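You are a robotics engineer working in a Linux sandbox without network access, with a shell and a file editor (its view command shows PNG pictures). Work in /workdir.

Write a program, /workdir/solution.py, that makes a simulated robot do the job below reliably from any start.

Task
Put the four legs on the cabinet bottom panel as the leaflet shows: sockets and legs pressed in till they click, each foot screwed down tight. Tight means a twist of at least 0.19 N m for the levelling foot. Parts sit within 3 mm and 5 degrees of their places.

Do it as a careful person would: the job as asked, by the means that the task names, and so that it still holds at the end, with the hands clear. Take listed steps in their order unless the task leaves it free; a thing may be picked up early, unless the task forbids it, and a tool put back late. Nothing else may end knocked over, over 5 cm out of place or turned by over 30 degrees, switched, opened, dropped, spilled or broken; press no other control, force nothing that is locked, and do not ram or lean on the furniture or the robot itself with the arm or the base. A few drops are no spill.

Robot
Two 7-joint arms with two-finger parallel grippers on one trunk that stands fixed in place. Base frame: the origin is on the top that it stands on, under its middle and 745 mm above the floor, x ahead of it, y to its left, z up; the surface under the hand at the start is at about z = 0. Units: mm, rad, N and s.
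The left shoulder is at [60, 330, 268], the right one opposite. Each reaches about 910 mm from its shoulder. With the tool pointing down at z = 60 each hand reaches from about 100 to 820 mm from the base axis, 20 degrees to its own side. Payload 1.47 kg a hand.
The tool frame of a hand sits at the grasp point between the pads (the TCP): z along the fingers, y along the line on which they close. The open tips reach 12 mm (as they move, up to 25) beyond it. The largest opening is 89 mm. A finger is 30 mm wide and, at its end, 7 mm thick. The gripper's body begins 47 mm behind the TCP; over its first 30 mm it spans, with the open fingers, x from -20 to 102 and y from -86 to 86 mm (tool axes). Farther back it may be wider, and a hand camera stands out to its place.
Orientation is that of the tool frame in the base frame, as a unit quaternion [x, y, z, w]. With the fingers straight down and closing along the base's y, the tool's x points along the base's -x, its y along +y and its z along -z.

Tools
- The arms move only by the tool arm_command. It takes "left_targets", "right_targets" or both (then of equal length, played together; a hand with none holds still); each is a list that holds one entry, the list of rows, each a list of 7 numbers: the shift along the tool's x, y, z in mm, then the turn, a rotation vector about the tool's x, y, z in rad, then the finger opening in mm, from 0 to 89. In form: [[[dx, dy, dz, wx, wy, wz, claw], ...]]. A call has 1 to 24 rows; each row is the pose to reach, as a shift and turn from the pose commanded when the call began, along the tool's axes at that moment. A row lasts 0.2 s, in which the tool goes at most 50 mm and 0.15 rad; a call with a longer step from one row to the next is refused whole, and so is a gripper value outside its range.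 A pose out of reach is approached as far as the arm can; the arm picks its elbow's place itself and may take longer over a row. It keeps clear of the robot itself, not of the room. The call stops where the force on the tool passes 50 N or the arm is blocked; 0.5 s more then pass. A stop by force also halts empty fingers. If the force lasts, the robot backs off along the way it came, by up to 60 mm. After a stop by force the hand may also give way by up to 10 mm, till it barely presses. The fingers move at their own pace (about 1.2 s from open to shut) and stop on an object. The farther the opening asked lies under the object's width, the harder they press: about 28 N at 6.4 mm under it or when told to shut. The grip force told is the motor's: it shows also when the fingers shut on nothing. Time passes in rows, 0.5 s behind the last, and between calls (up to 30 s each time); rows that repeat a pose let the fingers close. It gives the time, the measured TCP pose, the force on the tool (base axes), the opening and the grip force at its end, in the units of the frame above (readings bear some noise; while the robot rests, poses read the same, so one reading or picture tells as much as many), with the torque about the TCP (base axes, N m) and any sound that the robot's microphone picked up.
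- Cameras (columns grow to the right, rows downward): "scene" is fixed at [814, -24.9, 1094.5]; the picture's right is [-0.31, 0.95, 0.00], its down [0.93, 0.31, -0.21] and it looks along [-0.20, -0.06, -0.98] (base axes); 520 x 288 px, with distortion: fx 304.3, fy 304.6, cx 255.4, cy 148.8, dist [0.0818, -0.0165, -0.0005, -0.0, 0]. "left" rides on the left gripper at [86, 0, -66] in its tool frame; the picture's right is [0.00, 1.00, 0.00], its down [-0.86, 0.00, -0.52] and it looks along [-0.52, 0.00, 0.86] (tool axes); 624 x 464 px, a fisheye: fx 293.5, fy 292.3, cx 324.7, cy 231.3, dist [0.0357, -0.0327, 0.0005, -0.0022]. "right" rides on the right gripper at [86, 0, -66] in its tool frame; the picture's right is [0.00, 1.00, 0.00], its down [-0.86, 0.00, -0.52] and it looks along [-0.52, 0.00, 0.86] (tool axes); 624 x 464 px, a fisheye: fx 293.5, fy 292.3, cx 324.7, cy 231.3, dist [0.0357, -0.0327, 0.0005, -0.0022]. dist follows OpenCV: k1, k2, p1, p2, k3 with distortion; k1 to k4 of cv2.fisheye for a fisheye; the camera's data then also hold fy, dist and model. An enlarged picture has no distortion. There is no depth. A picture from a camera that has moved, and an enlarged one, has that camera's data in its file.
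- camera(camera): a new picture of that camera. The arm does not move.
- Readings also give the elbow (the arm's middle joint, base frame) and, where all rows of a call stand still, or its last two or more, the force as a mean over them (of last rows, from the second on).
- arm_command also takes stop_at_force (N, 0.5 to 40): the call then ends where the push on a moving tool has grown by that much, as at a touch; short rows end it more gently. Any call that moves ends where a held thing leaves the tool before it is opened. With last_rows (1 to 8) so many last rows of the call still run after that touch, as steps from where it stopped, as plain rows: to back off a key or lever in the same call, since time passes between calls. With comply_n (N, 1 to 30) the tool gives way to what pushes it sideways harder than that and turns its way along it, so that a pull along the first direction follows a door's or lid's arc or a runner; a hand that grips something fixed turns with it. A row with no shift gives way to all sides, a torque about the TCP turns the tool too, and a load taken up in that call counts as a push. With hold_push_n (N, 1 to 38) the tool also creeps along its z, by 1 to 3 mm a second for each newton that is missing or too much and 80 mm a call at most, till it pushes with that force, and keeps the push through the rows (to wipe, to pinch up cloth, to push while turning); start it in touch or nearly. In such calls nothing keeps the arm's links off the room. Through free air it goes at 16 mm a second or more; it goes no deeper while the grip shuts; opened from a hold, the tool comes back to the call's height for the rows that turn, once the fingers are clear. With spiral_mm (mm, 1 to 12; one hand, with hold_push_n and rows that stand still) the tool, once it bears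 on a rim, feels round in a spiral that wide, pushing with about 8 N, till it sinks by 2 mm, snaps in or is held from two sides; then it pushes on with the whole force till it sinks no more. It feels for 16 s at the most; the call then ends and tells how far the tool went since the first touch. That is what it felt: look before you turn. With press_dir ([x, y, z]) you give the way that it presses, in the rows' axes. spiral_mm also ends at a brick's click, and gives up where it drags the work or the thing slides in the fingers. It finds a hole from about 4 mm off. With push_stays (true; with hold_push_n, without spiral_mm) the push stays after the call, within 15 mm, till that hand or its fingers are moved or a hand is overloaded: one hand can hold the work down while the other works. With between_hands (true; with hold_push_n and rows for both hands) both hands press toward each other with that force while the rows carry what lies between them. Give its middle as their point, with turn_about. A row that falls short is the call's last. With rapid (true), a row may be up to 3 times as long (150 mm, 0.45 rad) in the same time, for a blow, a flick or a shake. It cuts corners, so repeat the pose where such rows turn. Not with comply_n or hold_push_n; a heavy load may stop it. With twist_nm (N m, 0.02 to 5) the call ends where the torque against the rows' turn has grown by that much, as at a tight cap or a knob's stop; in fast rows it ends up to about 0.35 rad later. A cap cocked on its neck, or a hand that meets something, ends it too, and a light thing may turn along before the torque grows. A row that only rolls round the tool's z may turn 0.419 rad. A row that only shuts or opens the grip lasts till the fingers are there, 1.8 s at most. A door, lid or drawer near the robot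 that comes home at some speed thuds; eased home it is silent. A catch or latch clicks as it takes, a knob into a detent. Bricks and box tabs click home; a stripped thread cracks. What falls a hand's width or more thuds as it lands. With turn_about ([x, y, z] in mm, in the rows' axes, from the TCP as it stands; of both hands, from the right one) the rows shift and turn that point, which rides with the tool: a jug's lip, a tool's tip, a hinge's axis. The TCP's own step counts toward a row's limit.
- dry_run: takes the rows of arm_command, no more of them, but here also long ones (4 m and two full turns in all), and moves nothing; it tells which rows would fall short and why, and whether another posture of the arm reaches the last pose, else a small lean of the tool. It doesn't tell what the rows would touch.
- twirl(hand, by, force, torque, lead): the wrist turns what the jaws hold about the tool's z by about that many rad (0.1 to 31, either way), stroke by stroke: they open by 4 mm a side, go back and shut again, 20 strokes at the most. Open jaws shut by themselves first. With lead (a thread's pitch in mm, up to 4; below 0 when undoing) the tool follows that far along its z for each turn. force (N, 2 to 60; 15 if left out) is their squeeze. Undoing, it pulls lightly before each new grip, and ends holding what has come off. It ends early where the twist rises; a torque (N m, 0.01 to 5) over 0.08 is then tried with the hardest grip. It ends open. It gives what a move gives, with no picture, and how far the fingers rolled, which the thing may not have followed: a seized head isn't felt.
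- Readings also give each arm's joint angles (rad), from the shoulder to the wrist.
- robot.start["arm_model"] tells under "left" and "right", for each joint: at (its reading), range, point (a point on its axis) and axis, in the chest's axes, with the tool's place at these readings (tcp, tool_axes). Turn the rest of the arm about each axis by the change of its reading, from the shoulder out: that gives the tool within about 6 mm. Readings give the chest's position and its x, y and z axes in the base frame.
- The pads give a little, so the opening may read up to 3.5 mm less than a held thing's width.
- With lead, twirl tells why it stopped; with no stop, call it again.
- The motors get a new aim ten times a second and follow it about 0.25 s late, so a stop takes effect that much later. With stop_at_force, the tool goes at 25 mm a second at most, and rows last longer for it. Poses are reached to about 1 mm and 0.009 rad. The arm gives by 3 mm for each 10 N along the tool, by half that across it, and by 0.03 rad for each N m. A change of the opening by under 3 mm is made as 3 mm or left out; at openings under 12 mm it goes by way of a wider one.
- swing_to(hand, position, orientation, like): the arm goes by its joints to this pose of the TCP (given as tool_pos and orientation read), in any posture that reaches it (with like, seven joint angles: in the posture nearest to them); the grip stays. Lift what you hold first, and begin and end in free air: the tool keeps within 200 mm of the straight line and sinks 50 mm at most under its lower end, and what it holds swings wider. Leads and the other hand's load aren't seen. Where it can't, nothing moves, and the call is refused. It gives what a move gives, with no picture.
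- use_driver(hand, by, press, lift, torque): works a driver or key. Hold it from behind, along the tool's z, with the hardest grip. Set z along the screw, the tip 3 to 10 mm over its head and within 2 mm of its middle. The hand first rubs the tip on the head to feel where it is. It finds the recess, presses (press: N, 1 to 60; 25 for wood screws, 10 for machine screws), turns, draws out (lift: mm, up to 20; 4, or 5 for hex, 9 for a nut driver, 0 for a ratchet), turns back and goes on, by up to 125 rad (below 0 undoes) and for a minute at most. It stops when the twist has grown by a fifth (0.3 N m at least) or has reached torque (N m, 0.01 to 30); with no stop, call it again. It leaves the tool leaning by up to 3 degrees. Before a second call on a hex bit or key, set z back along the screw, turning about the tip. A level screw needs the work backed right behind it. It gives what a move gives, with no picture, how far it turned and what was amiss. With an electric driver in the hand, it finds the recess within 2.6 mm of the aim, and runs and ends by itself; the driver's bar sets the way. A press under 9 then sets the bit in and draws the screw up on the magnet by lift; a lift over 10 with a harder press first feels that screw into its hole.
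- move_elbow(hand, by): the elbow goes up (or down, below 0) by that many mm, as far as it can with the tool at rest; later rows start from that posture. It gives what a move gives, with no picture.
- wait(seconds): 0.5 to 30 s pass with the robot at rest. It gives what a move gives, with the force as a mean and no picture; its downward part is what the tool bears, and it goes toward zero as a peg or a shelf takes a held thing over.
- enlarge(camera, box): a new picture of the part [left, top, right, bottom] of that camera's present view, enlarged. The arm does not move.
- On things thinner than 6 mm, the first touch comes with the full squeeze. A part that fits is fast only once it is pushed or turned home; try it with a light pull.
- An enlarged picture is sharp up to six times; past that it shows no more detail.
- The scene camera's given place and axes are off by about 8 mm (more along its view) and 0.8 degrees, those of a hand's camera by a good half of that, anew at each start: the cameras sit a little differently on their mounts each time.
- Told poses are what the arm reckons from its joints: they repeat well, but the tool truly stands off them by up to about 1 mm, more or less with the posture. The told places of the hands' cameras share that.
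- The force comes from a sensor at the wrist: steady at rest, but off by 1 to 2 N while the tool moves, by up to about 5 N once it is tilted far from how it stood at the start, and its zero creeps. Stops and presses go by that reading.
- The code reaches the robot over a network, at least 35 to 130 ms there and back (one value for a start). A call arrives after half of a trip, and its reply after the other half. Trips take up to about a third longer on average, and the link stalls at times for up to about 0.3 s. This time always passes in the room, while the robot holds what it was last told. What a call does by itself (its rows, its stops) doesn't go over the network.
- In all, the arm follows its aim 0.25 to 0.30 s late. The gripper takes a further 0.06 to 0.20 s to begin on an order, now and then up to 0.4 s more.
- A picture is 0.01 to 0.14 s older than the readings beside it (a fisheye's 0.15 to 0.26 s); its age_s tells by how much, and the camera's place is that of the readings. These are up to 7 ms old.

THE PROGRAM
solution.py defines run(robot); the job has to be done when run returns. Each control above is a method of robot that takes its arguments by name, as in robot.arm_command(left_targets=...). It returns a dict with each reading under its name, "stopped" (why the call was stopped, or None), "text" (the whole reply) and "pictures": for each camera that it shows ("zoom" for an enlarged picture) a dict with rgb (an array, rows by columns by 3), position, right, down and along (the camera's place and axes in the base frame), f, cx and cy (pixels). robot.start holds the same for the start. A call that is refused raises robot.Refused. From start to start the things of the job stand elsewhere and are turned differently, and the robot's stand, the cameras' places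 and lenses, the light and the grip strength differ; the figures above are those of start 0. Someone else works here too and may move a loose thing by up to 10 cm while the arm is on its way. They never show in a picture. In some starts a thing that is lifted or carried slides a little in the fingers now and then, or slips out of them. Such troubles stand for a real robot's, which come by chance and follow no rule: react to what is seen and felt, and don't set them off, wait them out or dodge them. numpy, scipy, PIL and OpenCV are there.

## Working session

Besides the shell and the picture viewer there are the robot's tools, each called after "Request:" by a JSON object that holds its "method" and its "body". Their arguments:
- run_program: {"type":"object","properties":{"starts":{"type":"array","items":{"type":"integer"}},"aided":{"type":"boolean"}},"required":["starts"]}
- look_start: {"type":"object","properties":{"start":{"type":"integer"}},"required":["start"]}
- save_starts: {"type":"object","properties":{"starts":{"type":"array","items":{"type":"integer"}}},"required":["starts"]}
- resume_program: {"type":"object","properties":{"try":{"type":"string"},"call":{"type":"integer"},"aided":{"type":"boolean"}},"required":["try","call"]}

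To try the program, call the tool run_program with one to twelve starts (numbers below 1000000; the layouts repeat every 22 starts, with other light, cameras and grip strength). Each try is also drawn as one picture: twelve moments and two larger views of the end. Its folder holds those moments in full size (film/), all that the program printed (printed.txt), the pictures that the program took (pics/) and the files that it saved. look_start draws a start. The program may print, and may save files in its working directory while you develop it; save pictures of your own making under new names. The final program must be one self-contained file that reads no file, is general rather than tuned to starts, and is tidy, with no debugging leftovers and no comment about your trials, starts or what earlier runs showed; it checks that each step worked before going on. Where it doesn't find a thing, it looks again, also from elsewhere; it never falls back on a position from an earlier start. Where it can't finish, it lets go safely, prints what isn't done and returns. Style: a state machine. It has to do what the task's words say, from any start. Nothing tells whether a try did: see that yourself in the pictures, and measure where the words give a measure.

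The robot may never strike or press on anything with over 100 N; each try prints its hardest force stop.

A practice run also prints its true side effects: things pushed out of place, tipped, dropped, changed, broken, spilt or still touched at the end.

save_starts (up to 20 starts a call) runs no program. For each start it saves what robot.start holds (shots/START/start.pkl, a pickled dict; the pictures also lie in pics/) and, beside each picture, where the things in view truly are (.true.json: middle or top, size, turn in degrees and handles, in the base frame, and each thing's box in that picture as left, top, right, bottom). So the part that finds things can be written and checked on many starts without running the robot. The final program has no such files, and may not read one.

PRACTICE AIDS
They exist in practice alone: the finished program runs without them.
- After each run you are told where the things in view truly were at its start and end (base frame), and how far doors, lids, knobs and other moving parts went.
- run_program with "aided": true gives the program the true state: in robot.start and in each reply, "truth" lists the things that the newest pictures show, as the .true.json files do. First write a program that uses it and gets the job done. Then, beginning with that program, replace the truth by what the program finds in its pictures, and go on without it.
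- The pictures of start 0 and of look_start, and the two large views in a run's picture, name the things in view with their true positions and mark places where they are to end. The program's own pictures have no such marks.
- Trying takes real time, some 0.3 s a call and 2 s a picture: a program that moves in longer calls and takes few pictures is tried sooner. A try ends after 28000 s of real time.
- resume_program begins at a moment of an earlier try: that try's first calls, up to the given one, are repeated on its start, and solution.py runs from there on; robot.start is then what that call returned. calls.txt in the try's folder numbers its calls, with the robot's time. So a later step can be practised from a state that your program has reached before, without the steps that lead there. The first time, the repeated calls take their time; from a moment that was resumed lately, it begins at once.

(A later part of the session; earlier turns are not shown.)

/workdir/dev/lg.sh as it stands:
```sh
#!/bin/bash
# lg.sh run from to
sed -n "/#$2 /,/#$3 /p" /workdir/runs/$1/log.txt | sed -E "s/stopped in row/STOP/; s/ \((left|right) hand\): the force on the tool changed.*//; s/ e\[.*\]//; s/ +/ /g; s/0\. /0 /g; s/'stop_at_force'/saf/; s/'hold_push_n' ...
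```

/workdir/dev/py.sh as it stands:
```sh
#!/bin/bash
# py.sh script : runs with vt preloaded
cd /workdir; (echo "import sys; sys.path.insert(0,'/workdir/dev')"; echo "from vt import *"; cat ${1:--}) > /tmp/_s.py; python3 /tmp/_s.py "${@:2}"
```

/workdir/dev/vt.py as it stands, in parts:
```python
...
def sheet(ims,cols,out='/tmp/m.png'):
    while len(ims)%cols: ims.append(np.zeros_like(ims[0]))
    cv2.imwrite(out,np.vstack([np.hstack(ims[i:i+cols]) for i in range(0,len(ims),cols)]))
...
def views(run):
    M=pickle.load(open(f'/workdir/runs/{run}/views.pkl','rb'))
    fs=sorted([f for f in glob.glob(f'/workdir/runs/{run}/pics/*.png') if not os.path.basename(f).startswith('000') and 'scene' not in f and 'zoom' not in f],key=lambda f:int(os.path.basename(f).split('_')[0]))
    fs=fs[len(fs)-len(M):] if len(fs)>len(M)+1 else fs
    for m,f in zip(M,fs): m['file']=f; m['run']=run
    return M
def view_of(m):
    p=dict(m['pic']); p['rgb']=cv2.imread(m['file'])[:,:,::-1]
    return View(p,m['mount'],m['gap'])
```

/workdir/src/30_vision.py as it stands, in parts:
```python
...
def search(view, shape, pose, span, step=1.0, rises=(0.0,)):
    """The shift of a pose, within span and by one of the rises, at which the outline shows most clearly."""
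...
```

Request:
{"method": "run_program", "body": {"starts": [22,23,24,25], "aided": true}}

```text
start 22: the program ran to its end; ended at 580 s after 419 calls; force stops 0; side effects: unit legs leaflet is still touched; picture: runs/053_start22/film.png
truly, at the start (base frame, mm): leg socket middle [590.0, -476.0, 31.0], turned 93.0 degrees; cabinet leg middle [400.0, -486.0, 59.0], turned 93.0 degrees; levelling foot middle [495.0, -481.0, 27.0], turned 93.0 degrees; leg socket middle [585.0, -384.0, 31.0], turned 93.0 degrees; cabinet leg middle [395.0, -394.0, 59.0], turned 93.0 degrees; levelling foot middle [490.0, -389.0, 27.0], turned 93.0 degrees; leg socket middle [580.0, 229.0, 31.0], turned 90.0 degrees; cabinet leg middle [390.0, 229.0, 59.0], turned 90.0 degrees; levelling foot middle [485.0, 229.0, 27.0], turned 90.0 degrees; leg socket middle [580.0, 321.0, 31.0], turned 90.0 degrees; cabinet leg middle [390.0, 321.0, 59.0], turned 90.0 degrees; levelling foot middle [485.0, 321.0, 27.0], turned 90.0 degrees; leg holder middle [485.0, 275.0, 11.0], turned 90.0 degrees; cabinet bottom panel middle [485.0, -75.0, 9.0], turned 90.0 degrees; cabinet base leaflet middle [182.0, -45.0, 133.0], turned 93.0 degrees; leg holder middle [492.0, -435.0, 11.0], turned 93.0 degrees
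truly, at the end (base frame, mm): leg socket middle [405.0, -245.0, 27.0], turned 90.0 degrees; cabinet leg middle [400.0, -486.0, 59.0], turned 93.0 degrees; levelling foot middle [495.0, -481.0, 27.0], turned 93.0 degrees; leg socket middle [565.0, -245.0, 27.0], turned 90.0 degrees; cabinet leg middle [500.0, -73.0, 71.0], turned -127.0 degrees; levelling foot middle [490.0, -389.0, 27.0], turned 93.0 degrees; leg socket middle [565.0, 94.0, 27.0], turned 90.0 degrees; cabinet leg middle [565.0, 95.0, 79.0], turned 90.0 degrees; levelling foot middle [485.0, 229.0, 27.0], turned 90.0 degrees; leg socket middle [405.0, 95.0, 27.0], turned 90.0 degrees; cabinet leg middle [405.0, 95.0, 79.0], turned 90.0 degrees; levelling foot middle [485.0, 321.0, 27.0], turned 90.0 degrees; cabinet bottom panel middle [485.0, -75.0, 9.0], turned 90.0 degrees; leg holder middle [485.0, 275.0, 11.0], turned 90.0 degrees; cabinet base leaflet middle [192.0, -49.0, 133.0], turned 93.0 degrees; leg holder middle [492.0, -435.0, 11.0], turned 93.0 degrees
wn # 394
At the far right leg: stopped in row 4 (right hand): the arm was blocked (upper arm on something outside); the commanded pose is now the measured one
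  in recover # 396
At the far right leg: stopped in row 2 (right hand): the arm was blocked (upper arm on something outside); the commanded pose is now the measured one
  in recover # 398
At the far right leg: stopped in row 2 (right hand): the arm was blocked (upper arm on something outside); the commanded pose is now the measured one
  in recover # 400
At the far right leg: stopped in row 2 (right hand): the arm was blocked (upper arm on something outside); the commanded pose is now the measured one
  in recover # 402
At the far right leg: stopped in row 2 (right hand): the arm was blocked (upper arm on something outside); the commanded pose is now the measured one
  in recover # 404
At the far right leg: stopped in row 2 (right hand): the arm was blocked (upper arm on something outside); the commanded pose is now the measured one
  in recover # 406
At the far right leg: stopped in row 2 (right hand): the arm was blocked (upper arm on something outside); the commanded pose is now the measured one
  in recover # 408
At the far right leg: stopped in row 2 (right hand): the arm was blocked (upper arm on something outside); the commanded pose is now the measured one
  in recover # 410
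At the far right leg: stopped in row 2 (right hand): the arm was blocked (upper arm on something outside); the commanded pose is now the measured one
  in recover # 412
At the far right leg: stopped in row 2 (right hand): the arm was blocked (upper arm on something outside); the commanded pose is now the measured one
  in recover # 414
At the far right leg: stopped in row 2 (right hand): the arm was blocked (upper arm on something outside); the commanded pose is now the measured one
  in recover # 416
At the far right leg: stopped in row 2 (right hand): the arm was blocked (upper arm on something outside); the commanded pose is now the measured one
Not done: the far right leg, the near right leg, the far left foot, the near left foot, the far right foot, the near right foot
  in give_up # 418
At the far right leg: stopped in row 2 (right hand): the arm was blocked (upper arm on something outside); the commanded pose is now the measured one
  in park # 419
At the far right leg: stopped in row 2 (right hand): the arm was blocked (upper arm on something outside); the commanded pose is now the measured one
calls 419 looks 83

start 23: the program ran to its end; ended at 857 s after 390 calls; force stops 0; side effects: none; picture: runs/053_start23/film.png
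truly, at the start (base frame, mm): leg socket middle [590.0, -578.0, 31.0], turned 93.0 degrees; cabinet leg middle [400.0, -588.0, 59.0], turned 93.0 degrees; levelling foot middle [495.0, -583.0, 27.0], turned 93.0 degrees; leg socket middle [585.0, -486.0, 31.0], turned 93.0 degrees; cabinet leg middle [395.0, -496.0, 59.0], turned 93.0 degrees; levelling foot middle [490.0, -491.0, 27.0], turned 93.0 degrees; leg socket middle [579.0, 144.0, 31.0], turned 93.0 degrees; cabinet leg middle [389.0, 133.0, 59.0], turned 93.0 degrees; levelling foot middle [484.0, 138.0, 27.0], turned 93.0 degrees; leg socket middle [573.0, 236.0, 31.0], turned 93.0 degrees; cabinet leg middle [384.0, 225.0, 59.0], turned 93.0 degrees; levelling foot middle [479.0, 230.0, 27.0], turned 93.0 degrees; leg holder middle [481.0, 184.0, 11.0], turned 93.0 degrees; cabinet base leaflet middle [190.0, -64.0, 133.0], turned 92.0 degrees; cabinet bottom panel middle [485.0, -175.0, 9.0], turned 90.0 degrees; leg holder middle [492.0, -537.0, 11.0], turned 93.0 degrees
truly, at the end (base frame, mm): leg socket middle [590.0, -578.0, 31.0], turned 93.0 degrees; cabinet leg middle [400.0, -588.0, 59.0], turned 93.0 degrees; levelling foot middle [495.0, -583.0, 27.0], turned 93.0 degrees; leg socket middle [585.0, -486.0, 31.0], turned 93.0 degrees; cabinet leg middle [395.0, -496.0, 59.0], turned 93.0 degrees; levelling foot middle [490.0, -491.0, 27.0], turned 93.0 degrees; leg socket middle [565.0, -5.0, 27.0], turned 90.0 degrees; cabinet leg middle [389.0, 133.0, 59.0], turned 93.0 degrees; levelling foot middle [484.0, 138.0, 27.0], turned 93.0 degrees; leg socket middle [540.0, 190.0, 42.0], turned 92.0 degrees; cabinet leg middle [384.0, 225.0, 59.0], turned 93.0 degrees; levelling foot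 middle [479.0, 230.0, 27.0], turned 93.0 degrees; leg holder middle [481.0, 184.0, 11.0], turned 93.0 degrees; leg holder middle [492.0, -537.0, 11.0], turned 93.0 degrees; cabinet base leaflet middle [190.0, -64.0, 133.0], turned 92.0 degrees
heard thud grip the far left socket # 62
dropped the far left socket # 62
At the far left socket: dropped on purpose
heard thud grip the near left socket # 143
dropped the near left socket # 143
At the near left socket: dropped on purpose
  in pick_up # 191
At the near left socket: the hand can't get at it
  in pick_up # 220
At the near left socket: the hand can't get at it
  in pick_up # 249
At the near left socket: the hand can't get at it
  in pick_up # 317
At the near left socket: the hand can't get at it
  in pick_up # 343
At the near left socket: the hand can't get at it
  in pick_up # 369
At the near left socket: the hand can't get at it
Not done: the near left socket, the far right socket, the near right socket, the far left leg, the near left leg, the far right leg, the near right leg, the far left foot, the near left foot, the far right foot, the near right foot
calls 390 looks 124

start 24: the program ran to its end; ended at 778 s after 542 calls; force stops 0; side effects: none; picture: runs/053_start24/film.png
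truly, at the start (base frame, mm): leg socket middle [580.0, -471.0, 31.0], turned 90.0 degrees; cabinet leg middle [390.0, -471.0, 59.0], turned 90.0 degrees; levelling foot middle [485.0, -471.0, 27.0], turned 90.0 degrees; leg socket middle [580.0, -379.0, 31.0], turned 90.0 degrees; cabinet leg middle [390.0, -379.0, 59.0], turned 90.0 degrees; levelling foot middle [485.0, -379.0, 27.0], turned 90.0 degrees; leg socket middle [580.0, 229.0, 31.0], turned 90.0 degrees; cabinet leg middle [390.0, 229.0, 59.0], turned 90.0 degrees; levelling foot middle [485.0, 229.0, 27.0], turned 90.0 degrees; leg socket middle [580.0, 321.0, 31.0], turned 90.0 degrees; cabinet leg middle [390.0, 321.0, 59.0], turned 90.0 degrees; levelling foot middle [485.0, 321.0, 27.0], turned 90.0 degrees; leg holder middle [485.0, 275.0, 11.0], turned 90.0 degrees; cabinet bottom panel middle [485.0, -75.0, 9.0], turned 90.0 degrees; leg holder middle [485.0, -425.0, 11.0], turned 90.0 degrees; cabinet base leaflet middle [201.0, -48.0, 133.0], turned 85.0 degrees
truly, at the end (base frame, mm): leg socket middle [405.0, -245.0, 27.0], turned 90.0 degrees; cabinet leg middle [405.0, -245.0, 79.0], turned 90.0 degrees; levelling foot middle [485.0, -471.0, 27.0], turned 90.0 degrees; leg socket middle [565.0, -245.0, 27.0], turned 90.0 degrees; cabinet leg middle [565.0, -245.0, 79.0], turned 90.0 degrees; levelling foot middle [485.0, -379.0, 27.0], turned 90.0 degrees; leg socket middle [565.0, 94.0, 27.0], turned 90.0 degrees; cabinet leg middle [565.0, 95.0, 79.0], turned 90.0 degrees; levelling foot middle [515.0, 207.0, 43.0], turned -45.0 degrees; leg socket middle [405.0, 94.0, 27.0], turned 90.0 degrees; cabinet leg middle [405.0, 95.0, 79.0], turned -102.0 degrees; levelling foot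 middle [485.0, 321.0, 27.0], turned 90.0 degrees; leg holder middle [485.0, 275.0, 11.0], turned 90.0 degrees; leg holder middle [485.0, -425.0, 11.0], turned 90.0 degrees
truly, parts that move: vice handle turns from 0 (shut) to 4900 (open) degrees: 0 at the start, 0 to 0 on the way, 0 at the end; vice jaw slides from -2 (shut) to 55 (open) mm: -2 at the start, -2 to -2 on the way, -2 at the end
dropped the near right socket # 135
At the near right socket: dropped on purpose
heard thud grip the near left leg # 194
dropped the near left leg # 194
At the near left leg: dropped on purpose
held moved the near right leg # 313 [ 1.01 -2.27  0.87] [0. 0. 0.] 0.7
heard thud grip the far left foot # 337
dropped the far left foot # 337
At the far left foot: dropped on purpose
  in pick_up # 388
At the far left foot: the hand can't get at it
  in pick_up # 470
At the far left foot: the hand can't get at it
  in pick_up # 506
At the far left foot: the grip failed
Not done: the far left foot, the near left foot, the far right foot, the near right foot
calls 542 looks 147

start 25: the program ran to its end; ended at 879 s after 574 calls; force stops 0; side effects: none; picture: runs/053_start25/film.png
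truly, at the start (base frame, mm): leg socket middle [580.0, -471.0, 31.0], turned 90.0 degrees; cabinet leg middle [390.0, -471.0, 59.0], turned 90.0 degrees; levelling foot middle [485.0, -471.0, 27.0], turned 90.0 degrees; leg socket middle [580.0, -379.0, 31.0], turned 90.0 degrees; cabinet leg middle [390.0, -379.0, 59.0], turned 90.0 degrees; levelling foot middle [485.0, -379.0, 27.0], turned 90.0 degrees; leg socket middle [580.0, 229.0, 31.0], turned 90.0 degrees; cabinet leg middle [390.0, 229.0, 59.0], turned 90.0 degrees; levelling foot middle [485.0, 229.0, 27.0], turned 90.0 degrees; leg socket middle [580.0, 321.0, 31.0], turned 90.0 degrees; cabinet leg middle [390.0, 321.0, 59.0], turned 90.0 degrees; levelling foot middle [485.0, 321.0, 27.0], turned 90.0 degrees; cabinet bottom panel middle [485.0, -75.0, 9.0], turned 90.0 degrees; cabinet base leaflet middle [196.0, -58.0, 133.0], turned 85.0 degrees; leg holder middle [485.0, 275.0, 11.0], turned 90.0 degrees; leg holder middle [485.0, -425.0, 11.0], turned 90.0 degrees
truly, at the end (base frame, mm): leg socket middle [404.0, -245.0, 27.0], turned 90.0 degrees; cabinet leg middle [390.0, -471.0, 59.0], turned 90.0 degrees; levelling foot middle [485.0, -471.0, 27.0], turned 90.0 degrees; leg socket middle [564.0, -245.0, 27.0], turned 90.0 degrees; cabinet leg middle [568.0, -312.0, 39.0], turned -139.0 degrees; levelling foot middle [484.0, -380.0, 27.0], turned 90.0 degrees; leg socket middle [564.0, 95.0, 27.0], turned 90.0 degrees; cabinet leg middle [564.0, 95.0, 79.0], turned 77.0 degrees; levelling foot middle [485.0, 229.0, 27.0], turned 90.0 degrees; leg socket middle [404.0, 95.0, 27.0], turned 90.0 degrees; cabinet leg middle [404.0, 95.0, 79.0], turned 90.0 degrees; levelling foot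 middle [485.0, 321.0, 27.0], turned 90.0 degrees; leg holder middle [485.0, -425.0, 11.0], turned 90.0 degrees; leg holder middle [485.0, 275.0, 11.0], turned 90.0 degrees
truly, parts that move: vice handle turns from 0 (shut) to 4900 (open) degrees: 0 at the start, 0 to 0 on the way, 0 at the end; vice jaw slides from -2 (shut) to 55 (open) mm: -2 at the start, -2 to -2 on the way, -2 at the end
heard thud grip the near left socket # 85
dropped the near left socket # 85
At the near left socket: dropped on purpose
held moved the near left socket # 153 [-0.14 -0.    0.33] [-3.9  0.   0. ] 0.83
held moved the far right socket # 181 [-0.57 -0.36 -0.05] [4.53 0.   0.  ] 0.94
heard thud grip the far left leg # 231
dropped the far left leg # 231
At the far left leg: dropped on purpose
held moved the far left leg # 338 [-0.14 -0.3  -2.39] [0. 0. 0.] 0.87
heard thud grip the far right leg # 390
dropped the far right leg # 390
At the far right leg: dropped on purpose
  in pick_up # 498
At the far right leg: the hand can't get at it
  in pick_up # 546
At the far right leg: stopped in row 7 (right hand): the arm was blocked (upper arm on something outside); the commanded pose is now the measured one
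  in recover # 548
At the far right leg: stopped in row 4 (right hand): the arm was blocked (upper arm on something outside); the commanded pose is now the measured one
  in recover # 550
At the far right leg: stopped in row 2 (right hand): the arm was blocked (upper arm on something outside); the commanded pose is now the measured one
Not done: the far right leg, the near right leg, the far left foot, the near left foot, the far right foot, the near right foot
calls 574 looks 168
```

```bash
cd /workdir; for s in 22 23 24 25; do echo "=== $s"; sed -n '/DROPPED/,$p' runs/053_start$s/log.txt | grep -E "^[A-Z]|loose|truly|way " | grep -vE "^(PLAN|ALIGN|PRESS|VERIFY)" | cut -c1-150 | uniq | head -90; done
```

```text
=== 22
DROPPED the near left socket 6 8
RECOVER the near left socket
SEARCH the near left socket
     loose [418.53 102.49  35.77] tilt 26 yaw 5 share 0.76 ev 192
     loose [341.6  -48.79  35.51] tilt 122 yaw 41 share 0.52 ev 57
     loose [639.53 -20.4   24.57] tilt 91 yaw 100 share 0.47 ev 50
     truly [('leg socket', [417.0, 101.0, 37.0], 95.0, 26)]
INSPECT the near left socket
     loose [418.23 101.71  36.5 ] tilt 27 yaw 5 share 0.64 ev 142
     truly [('leg socket', [417.0, 101.0, 37.0], 95.0, 26)]
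PICK_UP the near left socket
     way [0] of 36 [409.65 101.05  59.35] yaw 5 lean 17
SET_DOWN the near left socket
     way [0] of 120 [490.09 -74.67  61.83] yaw -0 lean -10
INSPECT the near left socket
     loose [486.99 -74.8   36.17] tilt 1 yaw 0 share 0.66 ev 149
     truly [('leg socket', [486.0, -76.0, 38.0], 90.0, 0)]
GRIP the near left socket
AIM the near left socket
FIND the far right socket
GRIP the far right socket
AIM the far right socket
FIND the near right socket
GRIP the near right socket
AIM the near right socket
FIND the far left leg
GRIP the far left leg
AIM the far left leg
FIND the near left leg
GRIP the near left leg
AIM the near left leg
FIND the far right leg
GRIP the far right leg
DROPPED the far right leg 3 6
RECOVER the far right leg
SEARCH the far right leg
     loose [ 564.27 -289.39   11.25] tilt 95 yaw 89 share 0.51 ev 97
     loose [ 646.97 -216.55   36.49] tilt 47 yaw -63 share 0.50 ev 74
     loose [ 342.91 -176.43   34.78] tilt 103 yaw -173 share 0.41 ev 48
     truly [('cabinet leg', [629.0, -220.0, 39.0], 114.0, 117)]
INSPECT the far right leg
     loose [ 567.37 -287.02   16.64] tilt 92 yaw 89 share 0.35 ev 20
     loose [ 540.76 -309.09   53.89] tilt 139 yaw 57 share 0.32 ev 7
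     loose [ 588.65 -265.05   32.05] tilt 72 yaw -74 share 0.31 ev 2
     truly [('cabinet leg', [629.0, -220.0, 39.0], 114.0, 117)]
INSPECT the far right leg
     loose [ 631.07 -220.78   41.65] tilt 123 yaw 108 share 0.55 ev 95
     loose [ 663.25 -221.29   54.22] tilt 18 yaw 6 share 0.34 ev 18
     truly [('cabinet leg', [629.0, -220.0, 39.0], 114.0, 117)]
PICK_UP the far right leg
     way [27] of 93 [ 629.1  -221.5    43.01] yaw 18 lean -14
SET_DOWN the far right leg
     way [0] of 51 [485.57 -72.88  62.56] yaw 75 lean 60
INSPECT the far right leg
     loose [482.08 -57.65  34.15] tilt 86 yaw 164 share 0.41 ev 46
     truly [('cabinet leg', [488.0, -38.0, 37.0], 167.0, 92)]
SEARCH the far right leg
     loose [489.39 -36.05  35.22] tilt 96 yaw 167 share 0.66 ev 163
     loose [506.57 -10.84  57.12] tilt 34 yaw 125 share 0.39 ev 43
     truly [('cabinet leg', [488.0, -38.0, 37.0], 167.0, 92)]
INSPECT the far right leg
     loose [488.31 -36.82  36.47] tilt 92 yaw 166 share 0.71 ev 170
     truly [('cabinet leg', [488.0, -38.0, 37.0], 167.0, 92)]
PICK_UP the far right leg
     way [0] of 29 [491.65 -29.38  53.49] yaw -104 lean 32
SET_DOWN the far right leg
     way [0] of 85 [498.91 -73.84  84.51] yaw -0 lean -45
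SETBACK stopped in row 4 (right hand): the arm was blocked (upper arm on something outside); the commanded pose is now the measured one
RECOVER the far right leg
SETBACK stopped in row 2 (right hand): the arm was blocked (upper arm on something outside); the commanded pose is now the measured one
RECOVER the far right leg
SETBACK stopped in row 2 (right hand): the arm was blocked (upper arm on something outside); the commanded pose is now the measured one
RECOVER the far right leg
SETBACK stopped in row 2 (right hand): the arm was blocked (upper arm on something outside); the commanded pose is now the measured one
RECOVER the far right leg
SETBACK stopped in row 2 (right hand): the arm was blocked (upper arm on something outside); the commanded pose is now the measured one
RECOVER the far right leg
SETBACK stopped in row 2 (right hand): the arm was blocked (upper arm on something outside); the commanded pose is now the measured one
RECOVER the far right leg
SETBACK stopped in row 2 (right hand): the arm was blocked (upper arm on something outside); the commanded pose is now the measured one
RECOVER the far right leg
SETBACK stopped in row 2 (right hand): the arm was blocked (upper arm on something outside); the commanded pose is now the measured one
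RECOVER the far right leg
SETBACK stopped in row 2 (right hand): the arm was blocked (upper arm on something outside); the commanded pose is now the measured one
RECOVER the far right leg
SETBACK stopped in row 2 (right hand): the arm was blocked (upper arm on something outside); the commanded pose is now the measured one
RECOVER the far right leg
SETBACK stopped in row 2 (right hand): the arm was blocked (upper arm on something outside); the commanded pose is now the measured one
RECOVER the far right leg
SETBACK stopped in row 2 (right hand): the arm was blocked (upper arm on something outside); the commanded pose is now the measured one
=== 23
DROPPED the far left socket 2 4
RECOVER the far left socket
SEARCH the far left socket
     loose [567.73  37.49  32.78] tilt 2 yaw 2 share 0.84 ev 243
     loose [613.22  31.23  18.11] tilt 92 yaw 93 share 0.43 ev 46
     loose [301.09  26.26  38.54] tilt 51 yaw -67 share 0.44 ev 44
     truly [('leg socket', [568.0, 36.0, 38.0], 93.0, 0)]
INSPECT the far left socket
     loose [567.98  36.64  36.84] tilt 1 yaw 2 share 0.69 ev 160
     loose [541.99  62.86  37.21] tilt 84 yaw -31 share 0.32 ev 8
     truly [('leg socket', [568.0, 36.0, 38.0], 93.0, 0)]
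PICK_UP the far left socket
     way [0] of 191 [567.45  36.29  61.33] yaw 2 lean 1
SET_DOWN the far left socket
     way [0] of 120 [ 483.49 -110.38   62.74] yaw -0 lean -0
INSPECT the far left socket
     loose [ 483.61 -110.4    36.02] tilt 1 yaw 1 share 0.68 ev 162
     truly [('leg socket', [484.0, -111.0, 38.0], 91.0, 0)]
GRIP the far left socket
AIM the far left socket
FIND the near left socket
GRIP the near left socket
DROPPED the near left socket 1 8
RECOVER the near left socket
FIND the near left socket
SEARCH the near left socket
     loose [542.74 166.22  54.8 ] tilt 89 yaw -157 share 0.41 ev 48
     loose [639.13 156.93  21.93] tilt 92 yaw 94 share 0.44 ev 43
     loose [497.45  74.4   32.17] tilt 94 yaw 4 share 0.41 ev 37
     truly [('leg socket', [540.0, 190.0, 42.0], 92.0, 0)]
INSPECT the near left socket
     loose [641.91 163.72  44.15] tilt 123 yaw 69 share 0.36 ev 18
     truly [('leg socket', [540.0, 190.0, 42.0], 92.0, 0)]
SEARCH the near left socket
     loose [ 309.07 -216.08   39.27] tilt 54 yaw 77 share 0.57 ev 57
     loose [ 355.56 -214.63   61.38] tilt 119 yaw -11 share 0.47 ev 49
     loose [ 338.99 -111.98   33.98] tilt 121 yaw -86 share 0.42 ev 46
     truly [('leg socket', [540.0, 190.0, 42.0], 92.0, 0)]
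INSPECT the near left socket
     loose [ 285.06 -241.1    26.79] tilt 129 yaw -47 share 0.54 ev 76
     loose [ 282.55 -199.37   25.06] tilt 129 yaw 69 share 0.50 ev 63
     loose [ 316.24 -226.13   48.86] tilt 51 yaw -40 share 0.57 ev 50
     truly [('leg socket', [540.0, 190.0, 42.0], 92.0, 0)]
INSPECT the near left socket
     loose [ 325.77 -211.64   53.6 ] tilt 51 yaw -36 share 0.57 ev 54
     loose [ 352.4  -189.57   60.12] tilt 112 yaw 81 share 0.39 ev 29
     truly [('leg socket', [540.0, 190.0, 42.0], 92.0, 0)]
PICK_UP the near left socket
SETBACK the hand can't get at it
RECOVER the near left socket
FIND the near left socket
SEARCH the near left socket
     loose [ 316.36 -202.35   42.49] tilt 46 yaw -88 share 0.63 ev 94
     loose [ 336.04 -259.51   29.86] tilt 123 yaw -7 share 0.46 ev 64
     loose [ 637.79 -301.26   20.94] tilt 96 yaw 98 share 0.42 ev 35
     truly [('leg socket', [540.0, 190.0, 42.0], 92.0, 0)]
INSPECT the near left socket
     loose [ 300.48 -225.72   29.69] tilt 51 yaw -76 share 0.61 ev 76
     loose [ 295.58 -194.57   41.13] tilt 129 yaw -2 share 0.47 ev 53
     truly [('leg socket', [540.0, 190.0, 42.0], 92.0, 0)]
PICK_UP the near left socket
SETBACK the hand can't get at it
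RECOVER the near left socket
FIND the near left socket
SEARCH the near left socket
     loose [ 310.53 -216.94   36.58] tilt 46 yaw -53 share 0.61 ev 96
     loose [ 334.64 -271.16   28.07] tilt 124 yaw -81 share 0.46 ev 62
     loose [ 637.83 -359.46   32.62] tilt 86 yaw -89 share 0.43 ev 45
     truly [('leg socket', [540.0, 190.0, 42.0], 92.0, 0)]
INSPECT the near left socket
     loose [ 306.88 -237.18   36.98] tilt 51 yaw -71 share 0.66 ev 84
     loose [ 324.99 -195.77   47.38] tilt 57 yaw -94 share 0.43 ev 24
     loose [ 286.38 -191.36   50.77] tilt 70 yaw -172 share 0.36 ev 16
     truly [('leg socket', [540.0, 190.0, 42.0], 92.0, 0)]
PICK_UP the near left socket
SETBACK the hand can't get at it
RECOVER the near left socket
FIND the near left socket
SEARCH the near left socket
     loose [ 336.88 -233.76   31.63] tilt 122 yaw 50 share 0.50 ev 62
     loose [ 301.34 -226.05   27.45] tilt 48 yaw 58 share 0.49 ev 54
     loose [ 339.06 -194.06   38.4 ] tilt 112 yaw 37 share 0.44 ev 41
     truly [('leg socket', [540.0, 190.0, 42.0], 92.0, 0)]
INSPECT the near left socket
     loose [ 306.7  -224.25   33.51] tilt 54 yaw 56 share 0.52 ev 48
     truly [('leg socket', [540.0, 190.0, 42.0], 92.0, 0)]
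INSPECT the near left socket
     loose [ 291.98 -239.76   35.82] tilt 128 yaw 85 share 0.55 ev 77
     loose [ 273.84 -213.32   35.24] tilt 48 yaw 27 share 0.40 ev 24
     truly [('leg socket', [540.0, 190.0, 42.0], 92.0, 0)]
=== 24
DROPPED the near right socket 7 8
RECOVER the near right socket
GRIP the near right socket
AIM the near right socket
FIND the far left leg
GRIP the far left leg
AIM the far left leg
FIND the near left leg
GRIP the near left leg
DROPPED the near left leg 1 6
RECOVER the near left leg
FIND the near left leg
SEARCH the near left leg
     loose [437.44 179.1   39.36] tilt 95 yaw -6 share 0.76 ev 203
     loose [491.26 169.75  51.67] tilt 140 yaw 85 share 0.44 ev 64
     loose [567.62 203.29  22.78] tilt 86 yaw -90 share 0.44 ev 62
     truly [('cabinet leg', [437.0, 178.0, 40.0], 1.0, 95)]
INSPECT the near left leg
     loose [436.46 178.72  39.15] tilt 94 yaw -6 share 0.65 ev 153
     truly [('cabinet leg', [437.0, 178.0, 40.0], 1.0, 95)]
PICK_UP the near left leg
     way [0] of 50 [435.29 166.3   38.3 ] yaw 85 lean 45
SET_DOWN the near left leg
     way [4] of 112 [485.88 -73.63  83.75] yaw 30 lean -50
INSPECT the near left leg
     loose [484.   -73.73  81.96] tilt 0 yaw 6 share 0.57 ev 78
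     loose [458.95 -56.69  60.23] tilt 71 yaw 60 share 0.21 ev -39
     truly [('cabinet leg', [485.0, -74.0, 71.0], -102.0, 0)]
GRIP the near left leg
AIM the near left leg
FIND the far right leg
GRIP the far right leg
AIM the far right leg
FIND the near right leg
GRIP the near right leg
AIM the near right leg
FIND the far left foot
GRIP the far left foot
DROPPED the far left foot 2 4
RECOVER the far left foot
SEARCH the far left foot
     loose [362.3   18.45  59.96] tilt 130 yaw 86 share 0.57 ev 89
     loose [598.92 109.59  44.34] tilt 95 yaw 90 share 0.50 ev 58
     loose [640.42 -29.78  32.88] tilt 86 yaw -89 share 0.56 ev 56
     truly [('levelling foot', [515.0, 207.0, 43.0], -45.0, 180)]
INSPECT the far left foot
     loose [350.25  41.14  53.04] tilt 58 yaw -89 share 0.51 ev 62
     loose [387.41  36.22  32.58] tilt 58 yaw -87 share 0.51 ev 55
     loose [353.84   4.4   57.6 ] tilt 61 yaw -80 share 0.36 ev 16
     truly [('levelling foot', [515.0, 207.0, 43.0], -45.0, 180)]
INSPECT the far left foot
     loose [596.41 122.61  33.74] tilt 93 yaw 90 share 0.32 ev 6
     loose [624.03 107.01  43.2 ] tilt 122 yaw 87 share 0.29 ev -5
     truly [('levelling foot', [515.0, 207.0, 43.0], -45.0, 180)]
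SEARCH the far left foot
     loose [ 640.02 -243.73   38.15] tilt 85 yaw -90 share 0.60 ev 88
     loose [ 337.73 -153.67   34.53] tilt 62 yaw -92 share 0.54 ev 83
     loose [640.86 -93.    39.29] tilt 85 yaw -90 share 0.58 ev 81
     truly [('levelling foot', [515.0, 207.0, 43.0], -45.0, 180)]
INSPECT the far left foot
     loose [ 647.46 -259.02   25.44] tilt 57 yaw -87 share 0.51 ev 69
     loose [ 650.08 -223.59   20.49] tilt 54 yaw -106 share 0.41 ev 35
     loose [ 617.62 -264.76   34.2 ] tilt 92 yaw 91 share 0.40 ev 31
     truly [('levelling foot', [515.0, 207.0, 43.0], -45.0, 180)]
INSPECT the far left foot
     loose [ 308.07 -170.82   18.12] tilt 52 yaw -110 share 0.55 ev 55
     loose [ 316.63 -141.25   64.2 ] tilt 140 yaw 83 share 0.46 ev 28
     truly [('levelling foot', [515.0, 207.0, 43.0], -45.0, 180)]
PICK_UP the far left foot
SETBACK the hand can't get at it
RECOVER the far left foot
FIND the far left foot
SEARCH the far left foot
     loose [ 598.77 -260.39   53.77] tilt 95 yaw 89 share 0.52 ev 72
     loose [ 326.35 -156.88   25.44] tilt 53 yaw -107 share 0.53 ev 69
     loose [ 590.71 -304.43   29.5 ] tilt 54 yaw 3 share 0.47 ev 56
     truly [('levelling foot', [515.0, 207.0, 43.0], -45.0, 180)]
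INSPECT the far left foot
     loose [ 596.69 -280.99   37.2 ] tilt 92 yaw 89 share 0.45 ev 48
     loose [ 622.78 -250.98   26.95] tilt 53 yaw -87 share 0.31 ev 4
     truly [('levelling foot', [515.0, 207.0, 43.0], -45.0, 180)]
INSPECT the far left foot
     loose [ 307.82 -172.12   21.21] tilt 55 yaw -108 share 0.51 ev 51
     loose [ 300.14 -142.74   61.88] tilt 110 yaw -172 share 0.39 ev 18
     truly [('levelling foot', [515.0, 207.0, 43.0], -45.0, 180)]
SEARCH the far left foot
     loose [ 642.34 -462.88   45.07] tilt 85 yaw -89 share 0.65 ev 96
     loose [ 508.6  -332.95   27.87] tilt 71 yaw 175 share 0.48 ev 59
     loose [ 642.49 -391.84   36.39] tilt 88 yaw -91 share 0.51 ev 55
     truly [('levelling foot', [515.0, 207.0, 43.0], -45.0, 180)]
=== 25
DROPPED the near left socket 6 8
RECOVER the near left socket
SEARCH the near left socket
     loose [415.57 100.27  35.47] tilt 27 yaw 2 share 0.67 ev 154
     loose [328.88  57.07  19.82] tilt 130 yaw -46 share 0.47 ev 66
     loose [331.6   -4.94  22.49] tilt 130 yaw 36 share 0.47 ev 58
     truly [('leg socket', [415.0, 100.0, 37.0], 92.0, 26)]
INSPECT the near left socket
     loose [415.3   99.69  35.64] tilt 27 yaw 2 share 0.65 ev 144
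     truly [('leg socket', [415.0, 100.0, 37.0], 92.0, 26)]
PICK_UP the near left socket
     way [0] of 28 [406.68  99.35  58.47] yaw 2 lean 17
SET_DOWN the near left socket
     way [0] of 120 [488.3  -74.35  62.17] yaw -0 lean -10
INSPECT the near left socket
     loose [485.68 -74.45  35.85] tilt 1 yaw 1 share 0.61 ev 127
     truly [('leg socket', [486.0, -74.0, 38.0], 91.0, 0)]
GRIP the near left socket
AIM the near left socket
FIND the far right socket
GRIP the far right socket
AIM the far right socket
FIND the near right socket
GRIP the near right socket
AIM the near right socket
FIND the far left leg
GRIP the far left leg
DROPPED the far left leg 0 6
RECOVER the far left leg
FIND the far left leg
SEARCH the far left leg
     loose [407.37 210.76  72.94] tilt 0 yaw 6 share 0.73 ev 153
     loose [603.12 208.58  23.79] tilt 90 yaw 180 share 0.42 ev 50
     loose [568.   201.96  24.45] tilt 95 yaw 90 share 0.40 ev 47
     truly [('cabinet leg', [407.0, 209.0, 75.0], 90.0, 0)]
INSPECT the far left leg
     loose [407.89 209.58  78.62] tilt 2 yaw 6 share 0.52 ev 65
     loose [380.8  190.3   52.28] tilt 95 yaw 129 share 0.32 ev 8
     loose [381.81 230.77  52.88] tilt 96 yaw 50 share 0.28 ev -7
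     truly [('cabinet leg', [407.0, 209.0, 75.0], 90.0, 0)]
SEARCH the far left leg
     loose [310.72 -77.02  59.23] tilt 126 yaw -161 share 0.44 ev 64
     loose [339.41 -90.1   28.98] tilt 84 yaw 4 share 0.44 ev 58
     loose [339.52 -56.36  28.63] tilt 90 yaw 180 share 0.39 ev 37
     truly [('cabinet leg', [407.0, 209.0, 75.0], 90.0, 0)]
INSPECT the far left leg
     loose [281.47 -76.96  20.01] tilt 92 yaw -6 share 0.39 ev 31
     loose [341.85 -54.74  32.6 ] tilt 94 yaw 183 share 0.32 ev 9
     loose [312.52 -76.89  55.89] tilt 53 yaw 47 share 0.26 ev -13
     truly [('cabinet leg', [407.0, 209.0, 75.0], 90.0, 0)]
INSPECT the far left leg
     loose [340.71 -67.15  31.63] tilt 95 yaw 183 share 0.37 ev 27
     loose [357.26 -99.93  57.88] tilt 73 yaw 170 share 0.36 ev 25
     loose [316.02 -86.22  69.32] tilt 125 yaw -50 share 0.31 ev 2
     truly [('cabinet leg', [407.0, 209.0, 75.0], 90.0, 0)]
SEARCH the far left leg
     loose [407.42 209.77  74.29] tilt 0 yaw 6 share 0.71 ev 148
     loose [567.42 347.61  17.25] tilt 95 yaw 90 share 0.41 ev 51
     loose [371.44 209.08  43.12] tilt 92 yaw -89 share 0.38 ev 30
     truly [('cabinet leg', [407.0, 209.0, 75.0], 90.0, 0)]
INSPECT the far left leg
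     loose [407.99 209.74  74.69] tilt 0 yaw 6 share 0.67 ev 111
     loose [380.41 189.98  51.19] tilt 95 yaw 129 share 0.32 ev 9
     loose [380.94 231.25  51.63] tilt 95 yaw 53 share 0.28 ev -7
     truly [('cabinet leg', [407.0, 209.0, 75.0], 90.0, 0)]
PICK_UP the far left leg
     way [0] of 225 [407.92 209.66  87.19] yaw 6 lean 0
SET_DOWN the far left leg
     way [0] of 120 [484.57 -74.98  83.94] yaw -0 lean -0
INSPECT the far left leg
     loose [483.67 -76.33  80.28] tilt 1 yaw 6 share 0.48 ev 54
     loose [455.68 -58.37  55.23] tilt 72 yaw 61 share 0.20 ev -43
     truly [('cabinet leg', [484.0, -76.0, 71.0], 84.0, 0)]
SEARCH the far left leg
     loose [484.47 -76.66  68.92] tilt 0 yaw 6 share 0.84 ev 239
     loose [ 342.54 -123.56   35.13] tilt 103 yaw -173 share 0.57 ev 118
     loose [339.08 -82.93  28.76] tilt 105 yaw -172 share 0.48 ev 78
     truly [('cabinet leg', [484.0, -76.0, 71.0], 84.0, 0)]
INSPECT the far left leg
     loose [483.42 -76.33  68.34] tilt 1 yaw 6 share 0.69 ev 119
     truly [('cabinet leg', [484.0, -76.0, 71.0], 84.0, 0)]
GRIP the far left leg
AIM the far left leg
FIND the near left leg
GRIP the near left leg
AIM the near left leg
FIND the far right leg
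GRIP the far right leg
DROPPED the far right leg 2 6
RECOVER the far right leg
```

```bash
cd /workdir; grep -n -A14 "DROPPED the near left socket" runs/053_start23/log.txt | head -5; grep -nE "look [0-9]+|^SEARCH|^INSPECT" runs/053_start23/log.txt | sed -n '40,62p' | cut -c1-80; echo; dev/lg.sh 053_start22 385 397 250; sed -n '/#385 /,/#397 /p' runs/053_start22/log.txt | grep -o "e\[.*\]" ; tail -5 runs/053_start22/calls.txt | cut -c1-300
```

```text
192:DROPPED the near left socket 1 8
193-RECOVER the near left socket
194-  #144 220.6 l n2 [ 0.   0.   0.   0.   0.   0.  66.8]  -> [488.5, 114.9, 169.1] tilt[-2  6] F[0.5, 0.2, -0.1] T[-0.03, 0.08, -0.02] g66.8 j7 0.53 e[0.43 0.10 0.04]  
195-  #145 222.0 l n4 [ -0.16  -0.52 -85.9    0.     0.     0.    66.8 ]  -> [488.4, 114.9, 255.8] tilt[0 8] F[0.7, 0.6, 0.1] T[-0.09, 0.09, 0.0] g66.8 j7 0.53 e[0.42 0.02 0.05]  
196-  #146 222.8 l n1 [ 0.    0.    0.    0.    0.    0.06 66.8 ]  -> [488.6, 115.0, 255.0] tilt[0 6] F[0.6, 0.4, 0.0] T[-0.06, 0.08, -0.01] g66.8 j7 0.47 e[0.42 0.02 0.05]  
186:  #139 look 36 left [('leg socket', [573.0, 236.0, 31.0], 93.0, 0)]
201:  #150 look 37 left 
205:  #153 look 38 left [('levelling foot', [484.0, 138.0, 27.0], 93.0, 0), ('le
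209:  #156 look 39 left 
211:SEARCH the near left socket
214:  #159 look 40 left 
216:  #161 look 41 left 
218:  #163 look 42 left [('leg socket', [565.0, -5.0, 27.0], 90.0, 0)]
223:INSPECT the near left socket
225:  #165 look 43 left 
227:  #167 look 44 left 
229:  #169 look 45 left 
232:SEARCH the near left socket
235:  #172 look 46 left 
237:  #174 look 47 left [('leg socket', [565.0, -5.0, 27.0], 90.0, 0)]
239:  #176 look 48 left 
244:INSPECT the near left socket
247:  #179 look 49 right 
249:  #181 look 50 right 
251:  #183 look 51 right 
256:INSPECT the near left socket
258:  #185 look 52 right 
260:  #187 look 53 right 

 #385 538.8 r n6 [ 0 0 0 0.08 -0.55 0.02 0 ] -> [491.8, -29.2, 254.8] tilt[ 2 -3] F[0.3, 0.2, -0.6] T[-0.03, 0.03, -0.01] g34.7 j7 2.41 
 #386 540.4 r n5 [ 0 0 0 0 0 -1.81 0 ] -> [491.7, -29.0, 254.3] tilt[ 4 -2] F[-0.1, 0.4, -0.7] T[-0.06, -0.02, -0.02] g34.7 j7 0.62 
 #387 541.6 r n3 [-6.16 45.16 -0.63 0 0 0 0 ] -> [485.1, -73.9, 255.2] tilt[ 4 -2] F[0.1, 0.4, -0.4] T[-0.05, 0.0, 0.0] g34.7 j7 0.55 
 #389 543.9 r n8 [ 0 0 0 0 -0.79 0 0 ] -> [485.4, -74.0, 255.7] tilt[-711 -2] F[-0.4, -0.3, -0.9] T[0.04, 0.01, -0.04] g34.7 j7 0.49 
 way [0] of 85 [498.91 -73.84 84.51] yaw -0 lean -45
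 #390 545.0 r n2 [10 -0.2 -9.11 0 0 0 0 ] -> [498.9, -73.7, 255.3] tilt[-711 -2] F[-0.5, -0.3, -0.8] T[0.05, -0.01, -0.02] g34.7 j7 0.52 
 #391 547.2 r n8 [110 -0.67 108.9 0 0 0 0 ] -> [498.8, -73.5, 99.5] tilt[-711 -2] F[-0.4, -0.3, -0.8] T[0.05, -0.01, -0.03] g34.7 j7 0.38 
 #392 551.2 r n20 [16.34 -0.12 16.17 0 0 0 0 ] {saf: 3} -> [500.9, -73.0, 85.3] tilt[-709 -3] F[-0.4, -0.2, -0.8] T[0.05, -0.01, -0.02] g34.7 j7 0.37 STOP 17
 #393 552.6 r n2 [ 0 0 0 0 0 0 50.7] -> [499.5, -72.6, 84.8] tilt[-709 -1] F[-0.1, -0.1, -0.3] T[0.04, 0.03, -0.01] g50.3 j7 0.37 
 #394 553.8 r n4 [ -0 -0 -45. 0 0 0 50.7] -> [519.7, -71.8, 109.6] tilt[-700 0] F[-0.8, -0.4, -0.3] T[0.07, -0.05, -0.04] g50.3 j7 0.39 STOP 4 (right hand): the arm was blocked (upper arm on something outside); the commanded pose is now 
SETBACK STOP 4 (right hand): the arm was blocked (upper arm on something outside); the commanded pose is now the measured one
RECOVER the far right leg
 #395 555.3 r n2 [ 0 0 0 0 0 0 66.3] -> [520.4, -71.5, 111.4] tilt[-697 2] F[-0.5, -0.3, -0.5] T[0.06, 0.01, -0.03] g66.3 j7 0.39 
 #396 556.2 r n5 [ 0 -0 -45. 0 0 0 66.3] -> [524.5, -71.1, 116.8] tilt[-692 3] F[-0.3, -0.1, -0.6] T[0.05, 0.02, -0.02] g66.3 j7 0.40 STOP 2 (right hand): the arm was blocked (upper arm on something outside); the commanded pose is now 
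SETBACK STOP 2 (right hand): the arm was blocked (upper arm on something outside); the commanded pose is now the measured one
RECOVER the far right leg
 #397 557.6 r n2 [ 0 0 0 0 0 0 82.3] -> [525.1, -70.9, 118.7] tilt[-689 5] F[-0.3, 0.2, -0.8] T[0.0, 0.05, 0.02] g82.3 j7 0.40 
e[0.71 0.17 -0.11]
e[0.58 0.17 0.04]
e[0.53 0.07 0.01]
e[0.36 0.81 0.04]
e[0.35 0.92 0.05]
e[0.37 0.93 0.03]
e[0.37 0.96 0.03]
e[0.37 0.95 0.03]
e[0.36 1.02 0.03]
e[0.36 1.02 0.03]
e[0.36 1.03 0.03]
e[0.36 1.02 0.03]
415 575.2 s arm_command
416 576.1 s arm_command
417 577.1 s arm_command
418 578.0 s arm_command
419 580.0 s arm_command
```

View /workdir/runs/053_start22/film.png

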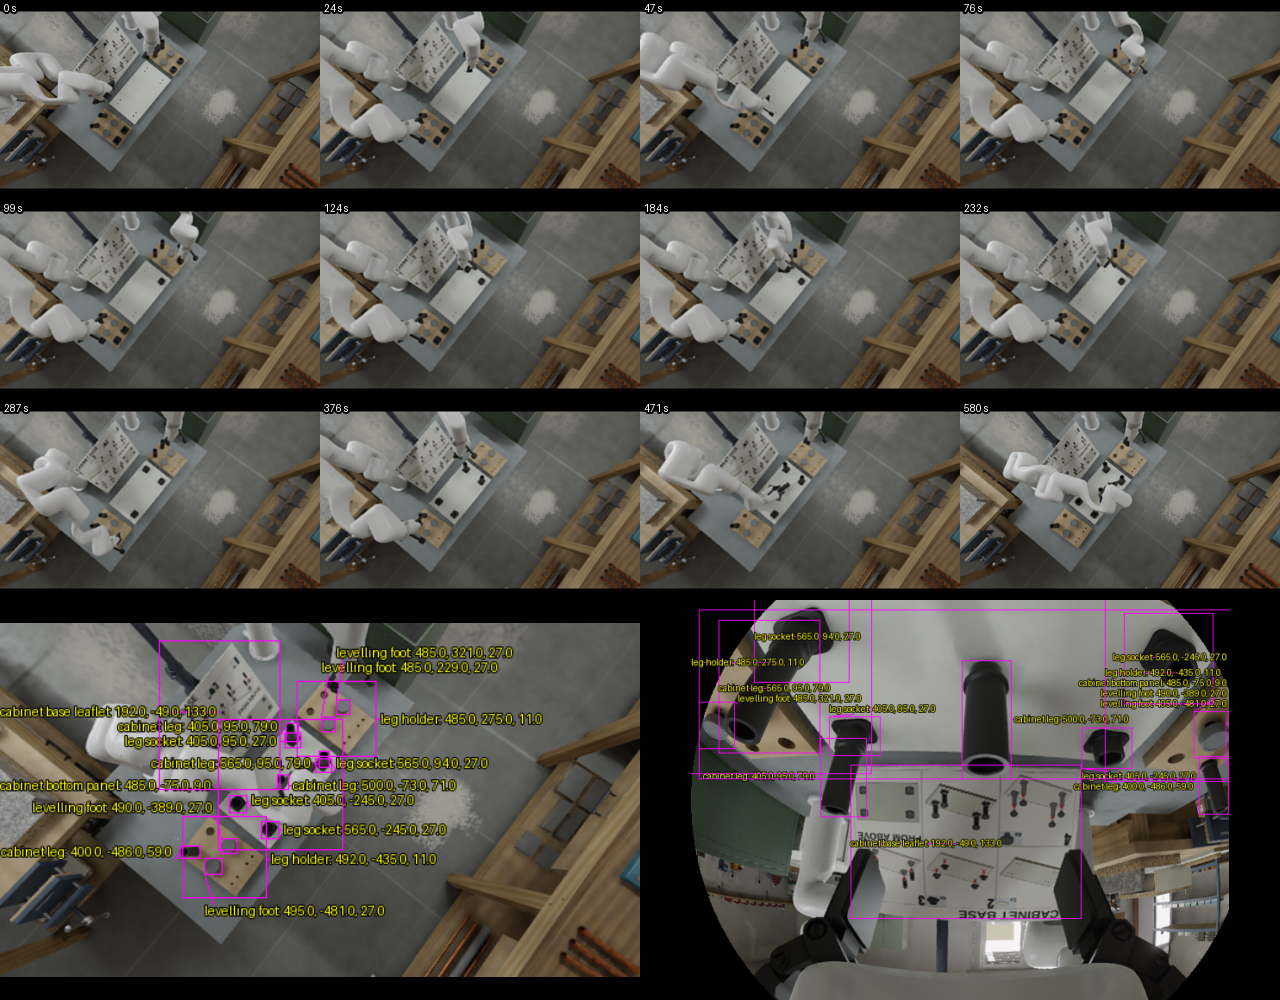

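```bash
cd /workdir; python3 - <<'EOF'
import re,glob,numpy as np
for f in sorted(glob.glob('runs/050_*/log.txt'))[:10]+sorted(glob.glob('runs/053_*/log.txt')):
    rows=[]
    for l in open(f):
        m=re.search(r"#(\d+) \S+ (\w) .*-> \[(.*?)\] tilt\[(.*?)\].* e\[(.*?)\]",l)
        if m: rows.append((float(m[5].split()[1]),m[1],m[2],m[3],m[4],m[5],'blocked' in l))
    print(f[5:16],max(rows)[1:], [r[1:6] for r in rows if r[6]][:1])
EOF
cat > /tmp/s2.py <<'EOF'
M=views('053_start23'); V=[view_of(M[i]) for i in (40,41,42)]
M2=views('053_start24'); idx=[m['n'] for m in M2 if m['state']=='search' and 'foot' in m['task']][:3]
V+= [view_of(M2[i]) for i in idx]
print([M[i]['position'] for i in (40,41,42)],[M2[i]['position'] for i in idx])
sheet([v.rgb.astype(np.uint8)[:,:,::-1] for v in V],3)
EOF
dev/py.sh /tmp/s2.py
```

```text
050_start46 ('131', 'r', '580.3, -469.7, 53.4', '-2 -2', '0.33 0.57 -0.64', False) []
050_start47 ('133', 'r', '580.7, -471.2, 52.8', '2 4', '0.34 0.58 -0.67', False) []
050_start48 ('73', 'l', '565.3, 94.3, 46.9', '2 0', '0.42 0.53 0.02', False) []
050_start49 ('131', 'r', '581.2, -470.2, 53.0', '-4  4', '0.28 0.56 -0.59', False) []
050_start50 ('135', 'r', '589.2, -477.4, 53.8', '0 6', '0.26 0.58 -0.59', False) []
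050_start51 ('72', 'l', '565.8, 94.5, 46.8', ' 6 -2', '0.37 0.53 0.07', False) []
050_start52 ('72', 'l', '565.7, -5.4, 47.0', ' 2 -2', '0.56 0.67 0.04', False) []
050_start53 ('132', 'r', '580.8, -470.4, 53.3', ' 2 -2', '0.27 0.55 -0.58', False) []
050_start54 ('136', 'r', '579.9, -471.3, 53.2', ' 0 -2', '0.24 0.54 -0.54', False) []
050_start55 ('124', 'r', '564.7, -144.1, 46.9', '2 0', '0.34 0.48 0.02', False) []
053_start22 ('378', 'r', '499.5, 13.4, 254.3', '-189 -495', '0.81 1.05 -0.11', False) [('394', 'r', '519.7, -71.8, 109.6', '-700    0', '0.36 1.02 0.03')]
053_start23 ('99', 'l', '484.4, -110.6, 61.9', '4 4', '0.76 0.66 0.05', False) []
053_start24 ('245', 'l', '514.7, -56.9, 113.0', '-663 -385', '0.27 1.02 0.31', False) []
053_start25 ('552', 'r', '616.0, -351.0, 290.4', '-389  317', '-0.18 0.97 0.03', False) [('546', 'r', '606.2, -351.7, 262.9', '-411  332', '-0.16 0.79 -0.02')]
[array([460.3,  65.5, 300.9]), array([560.6, 146.2, 300.5]), array([558.9, -15.1, 300.1])] [array([459.1,  44.7, 299.5]), array([560.8, 124.9, 300.2]), array([559.5, -35.3, 299.9])]
```

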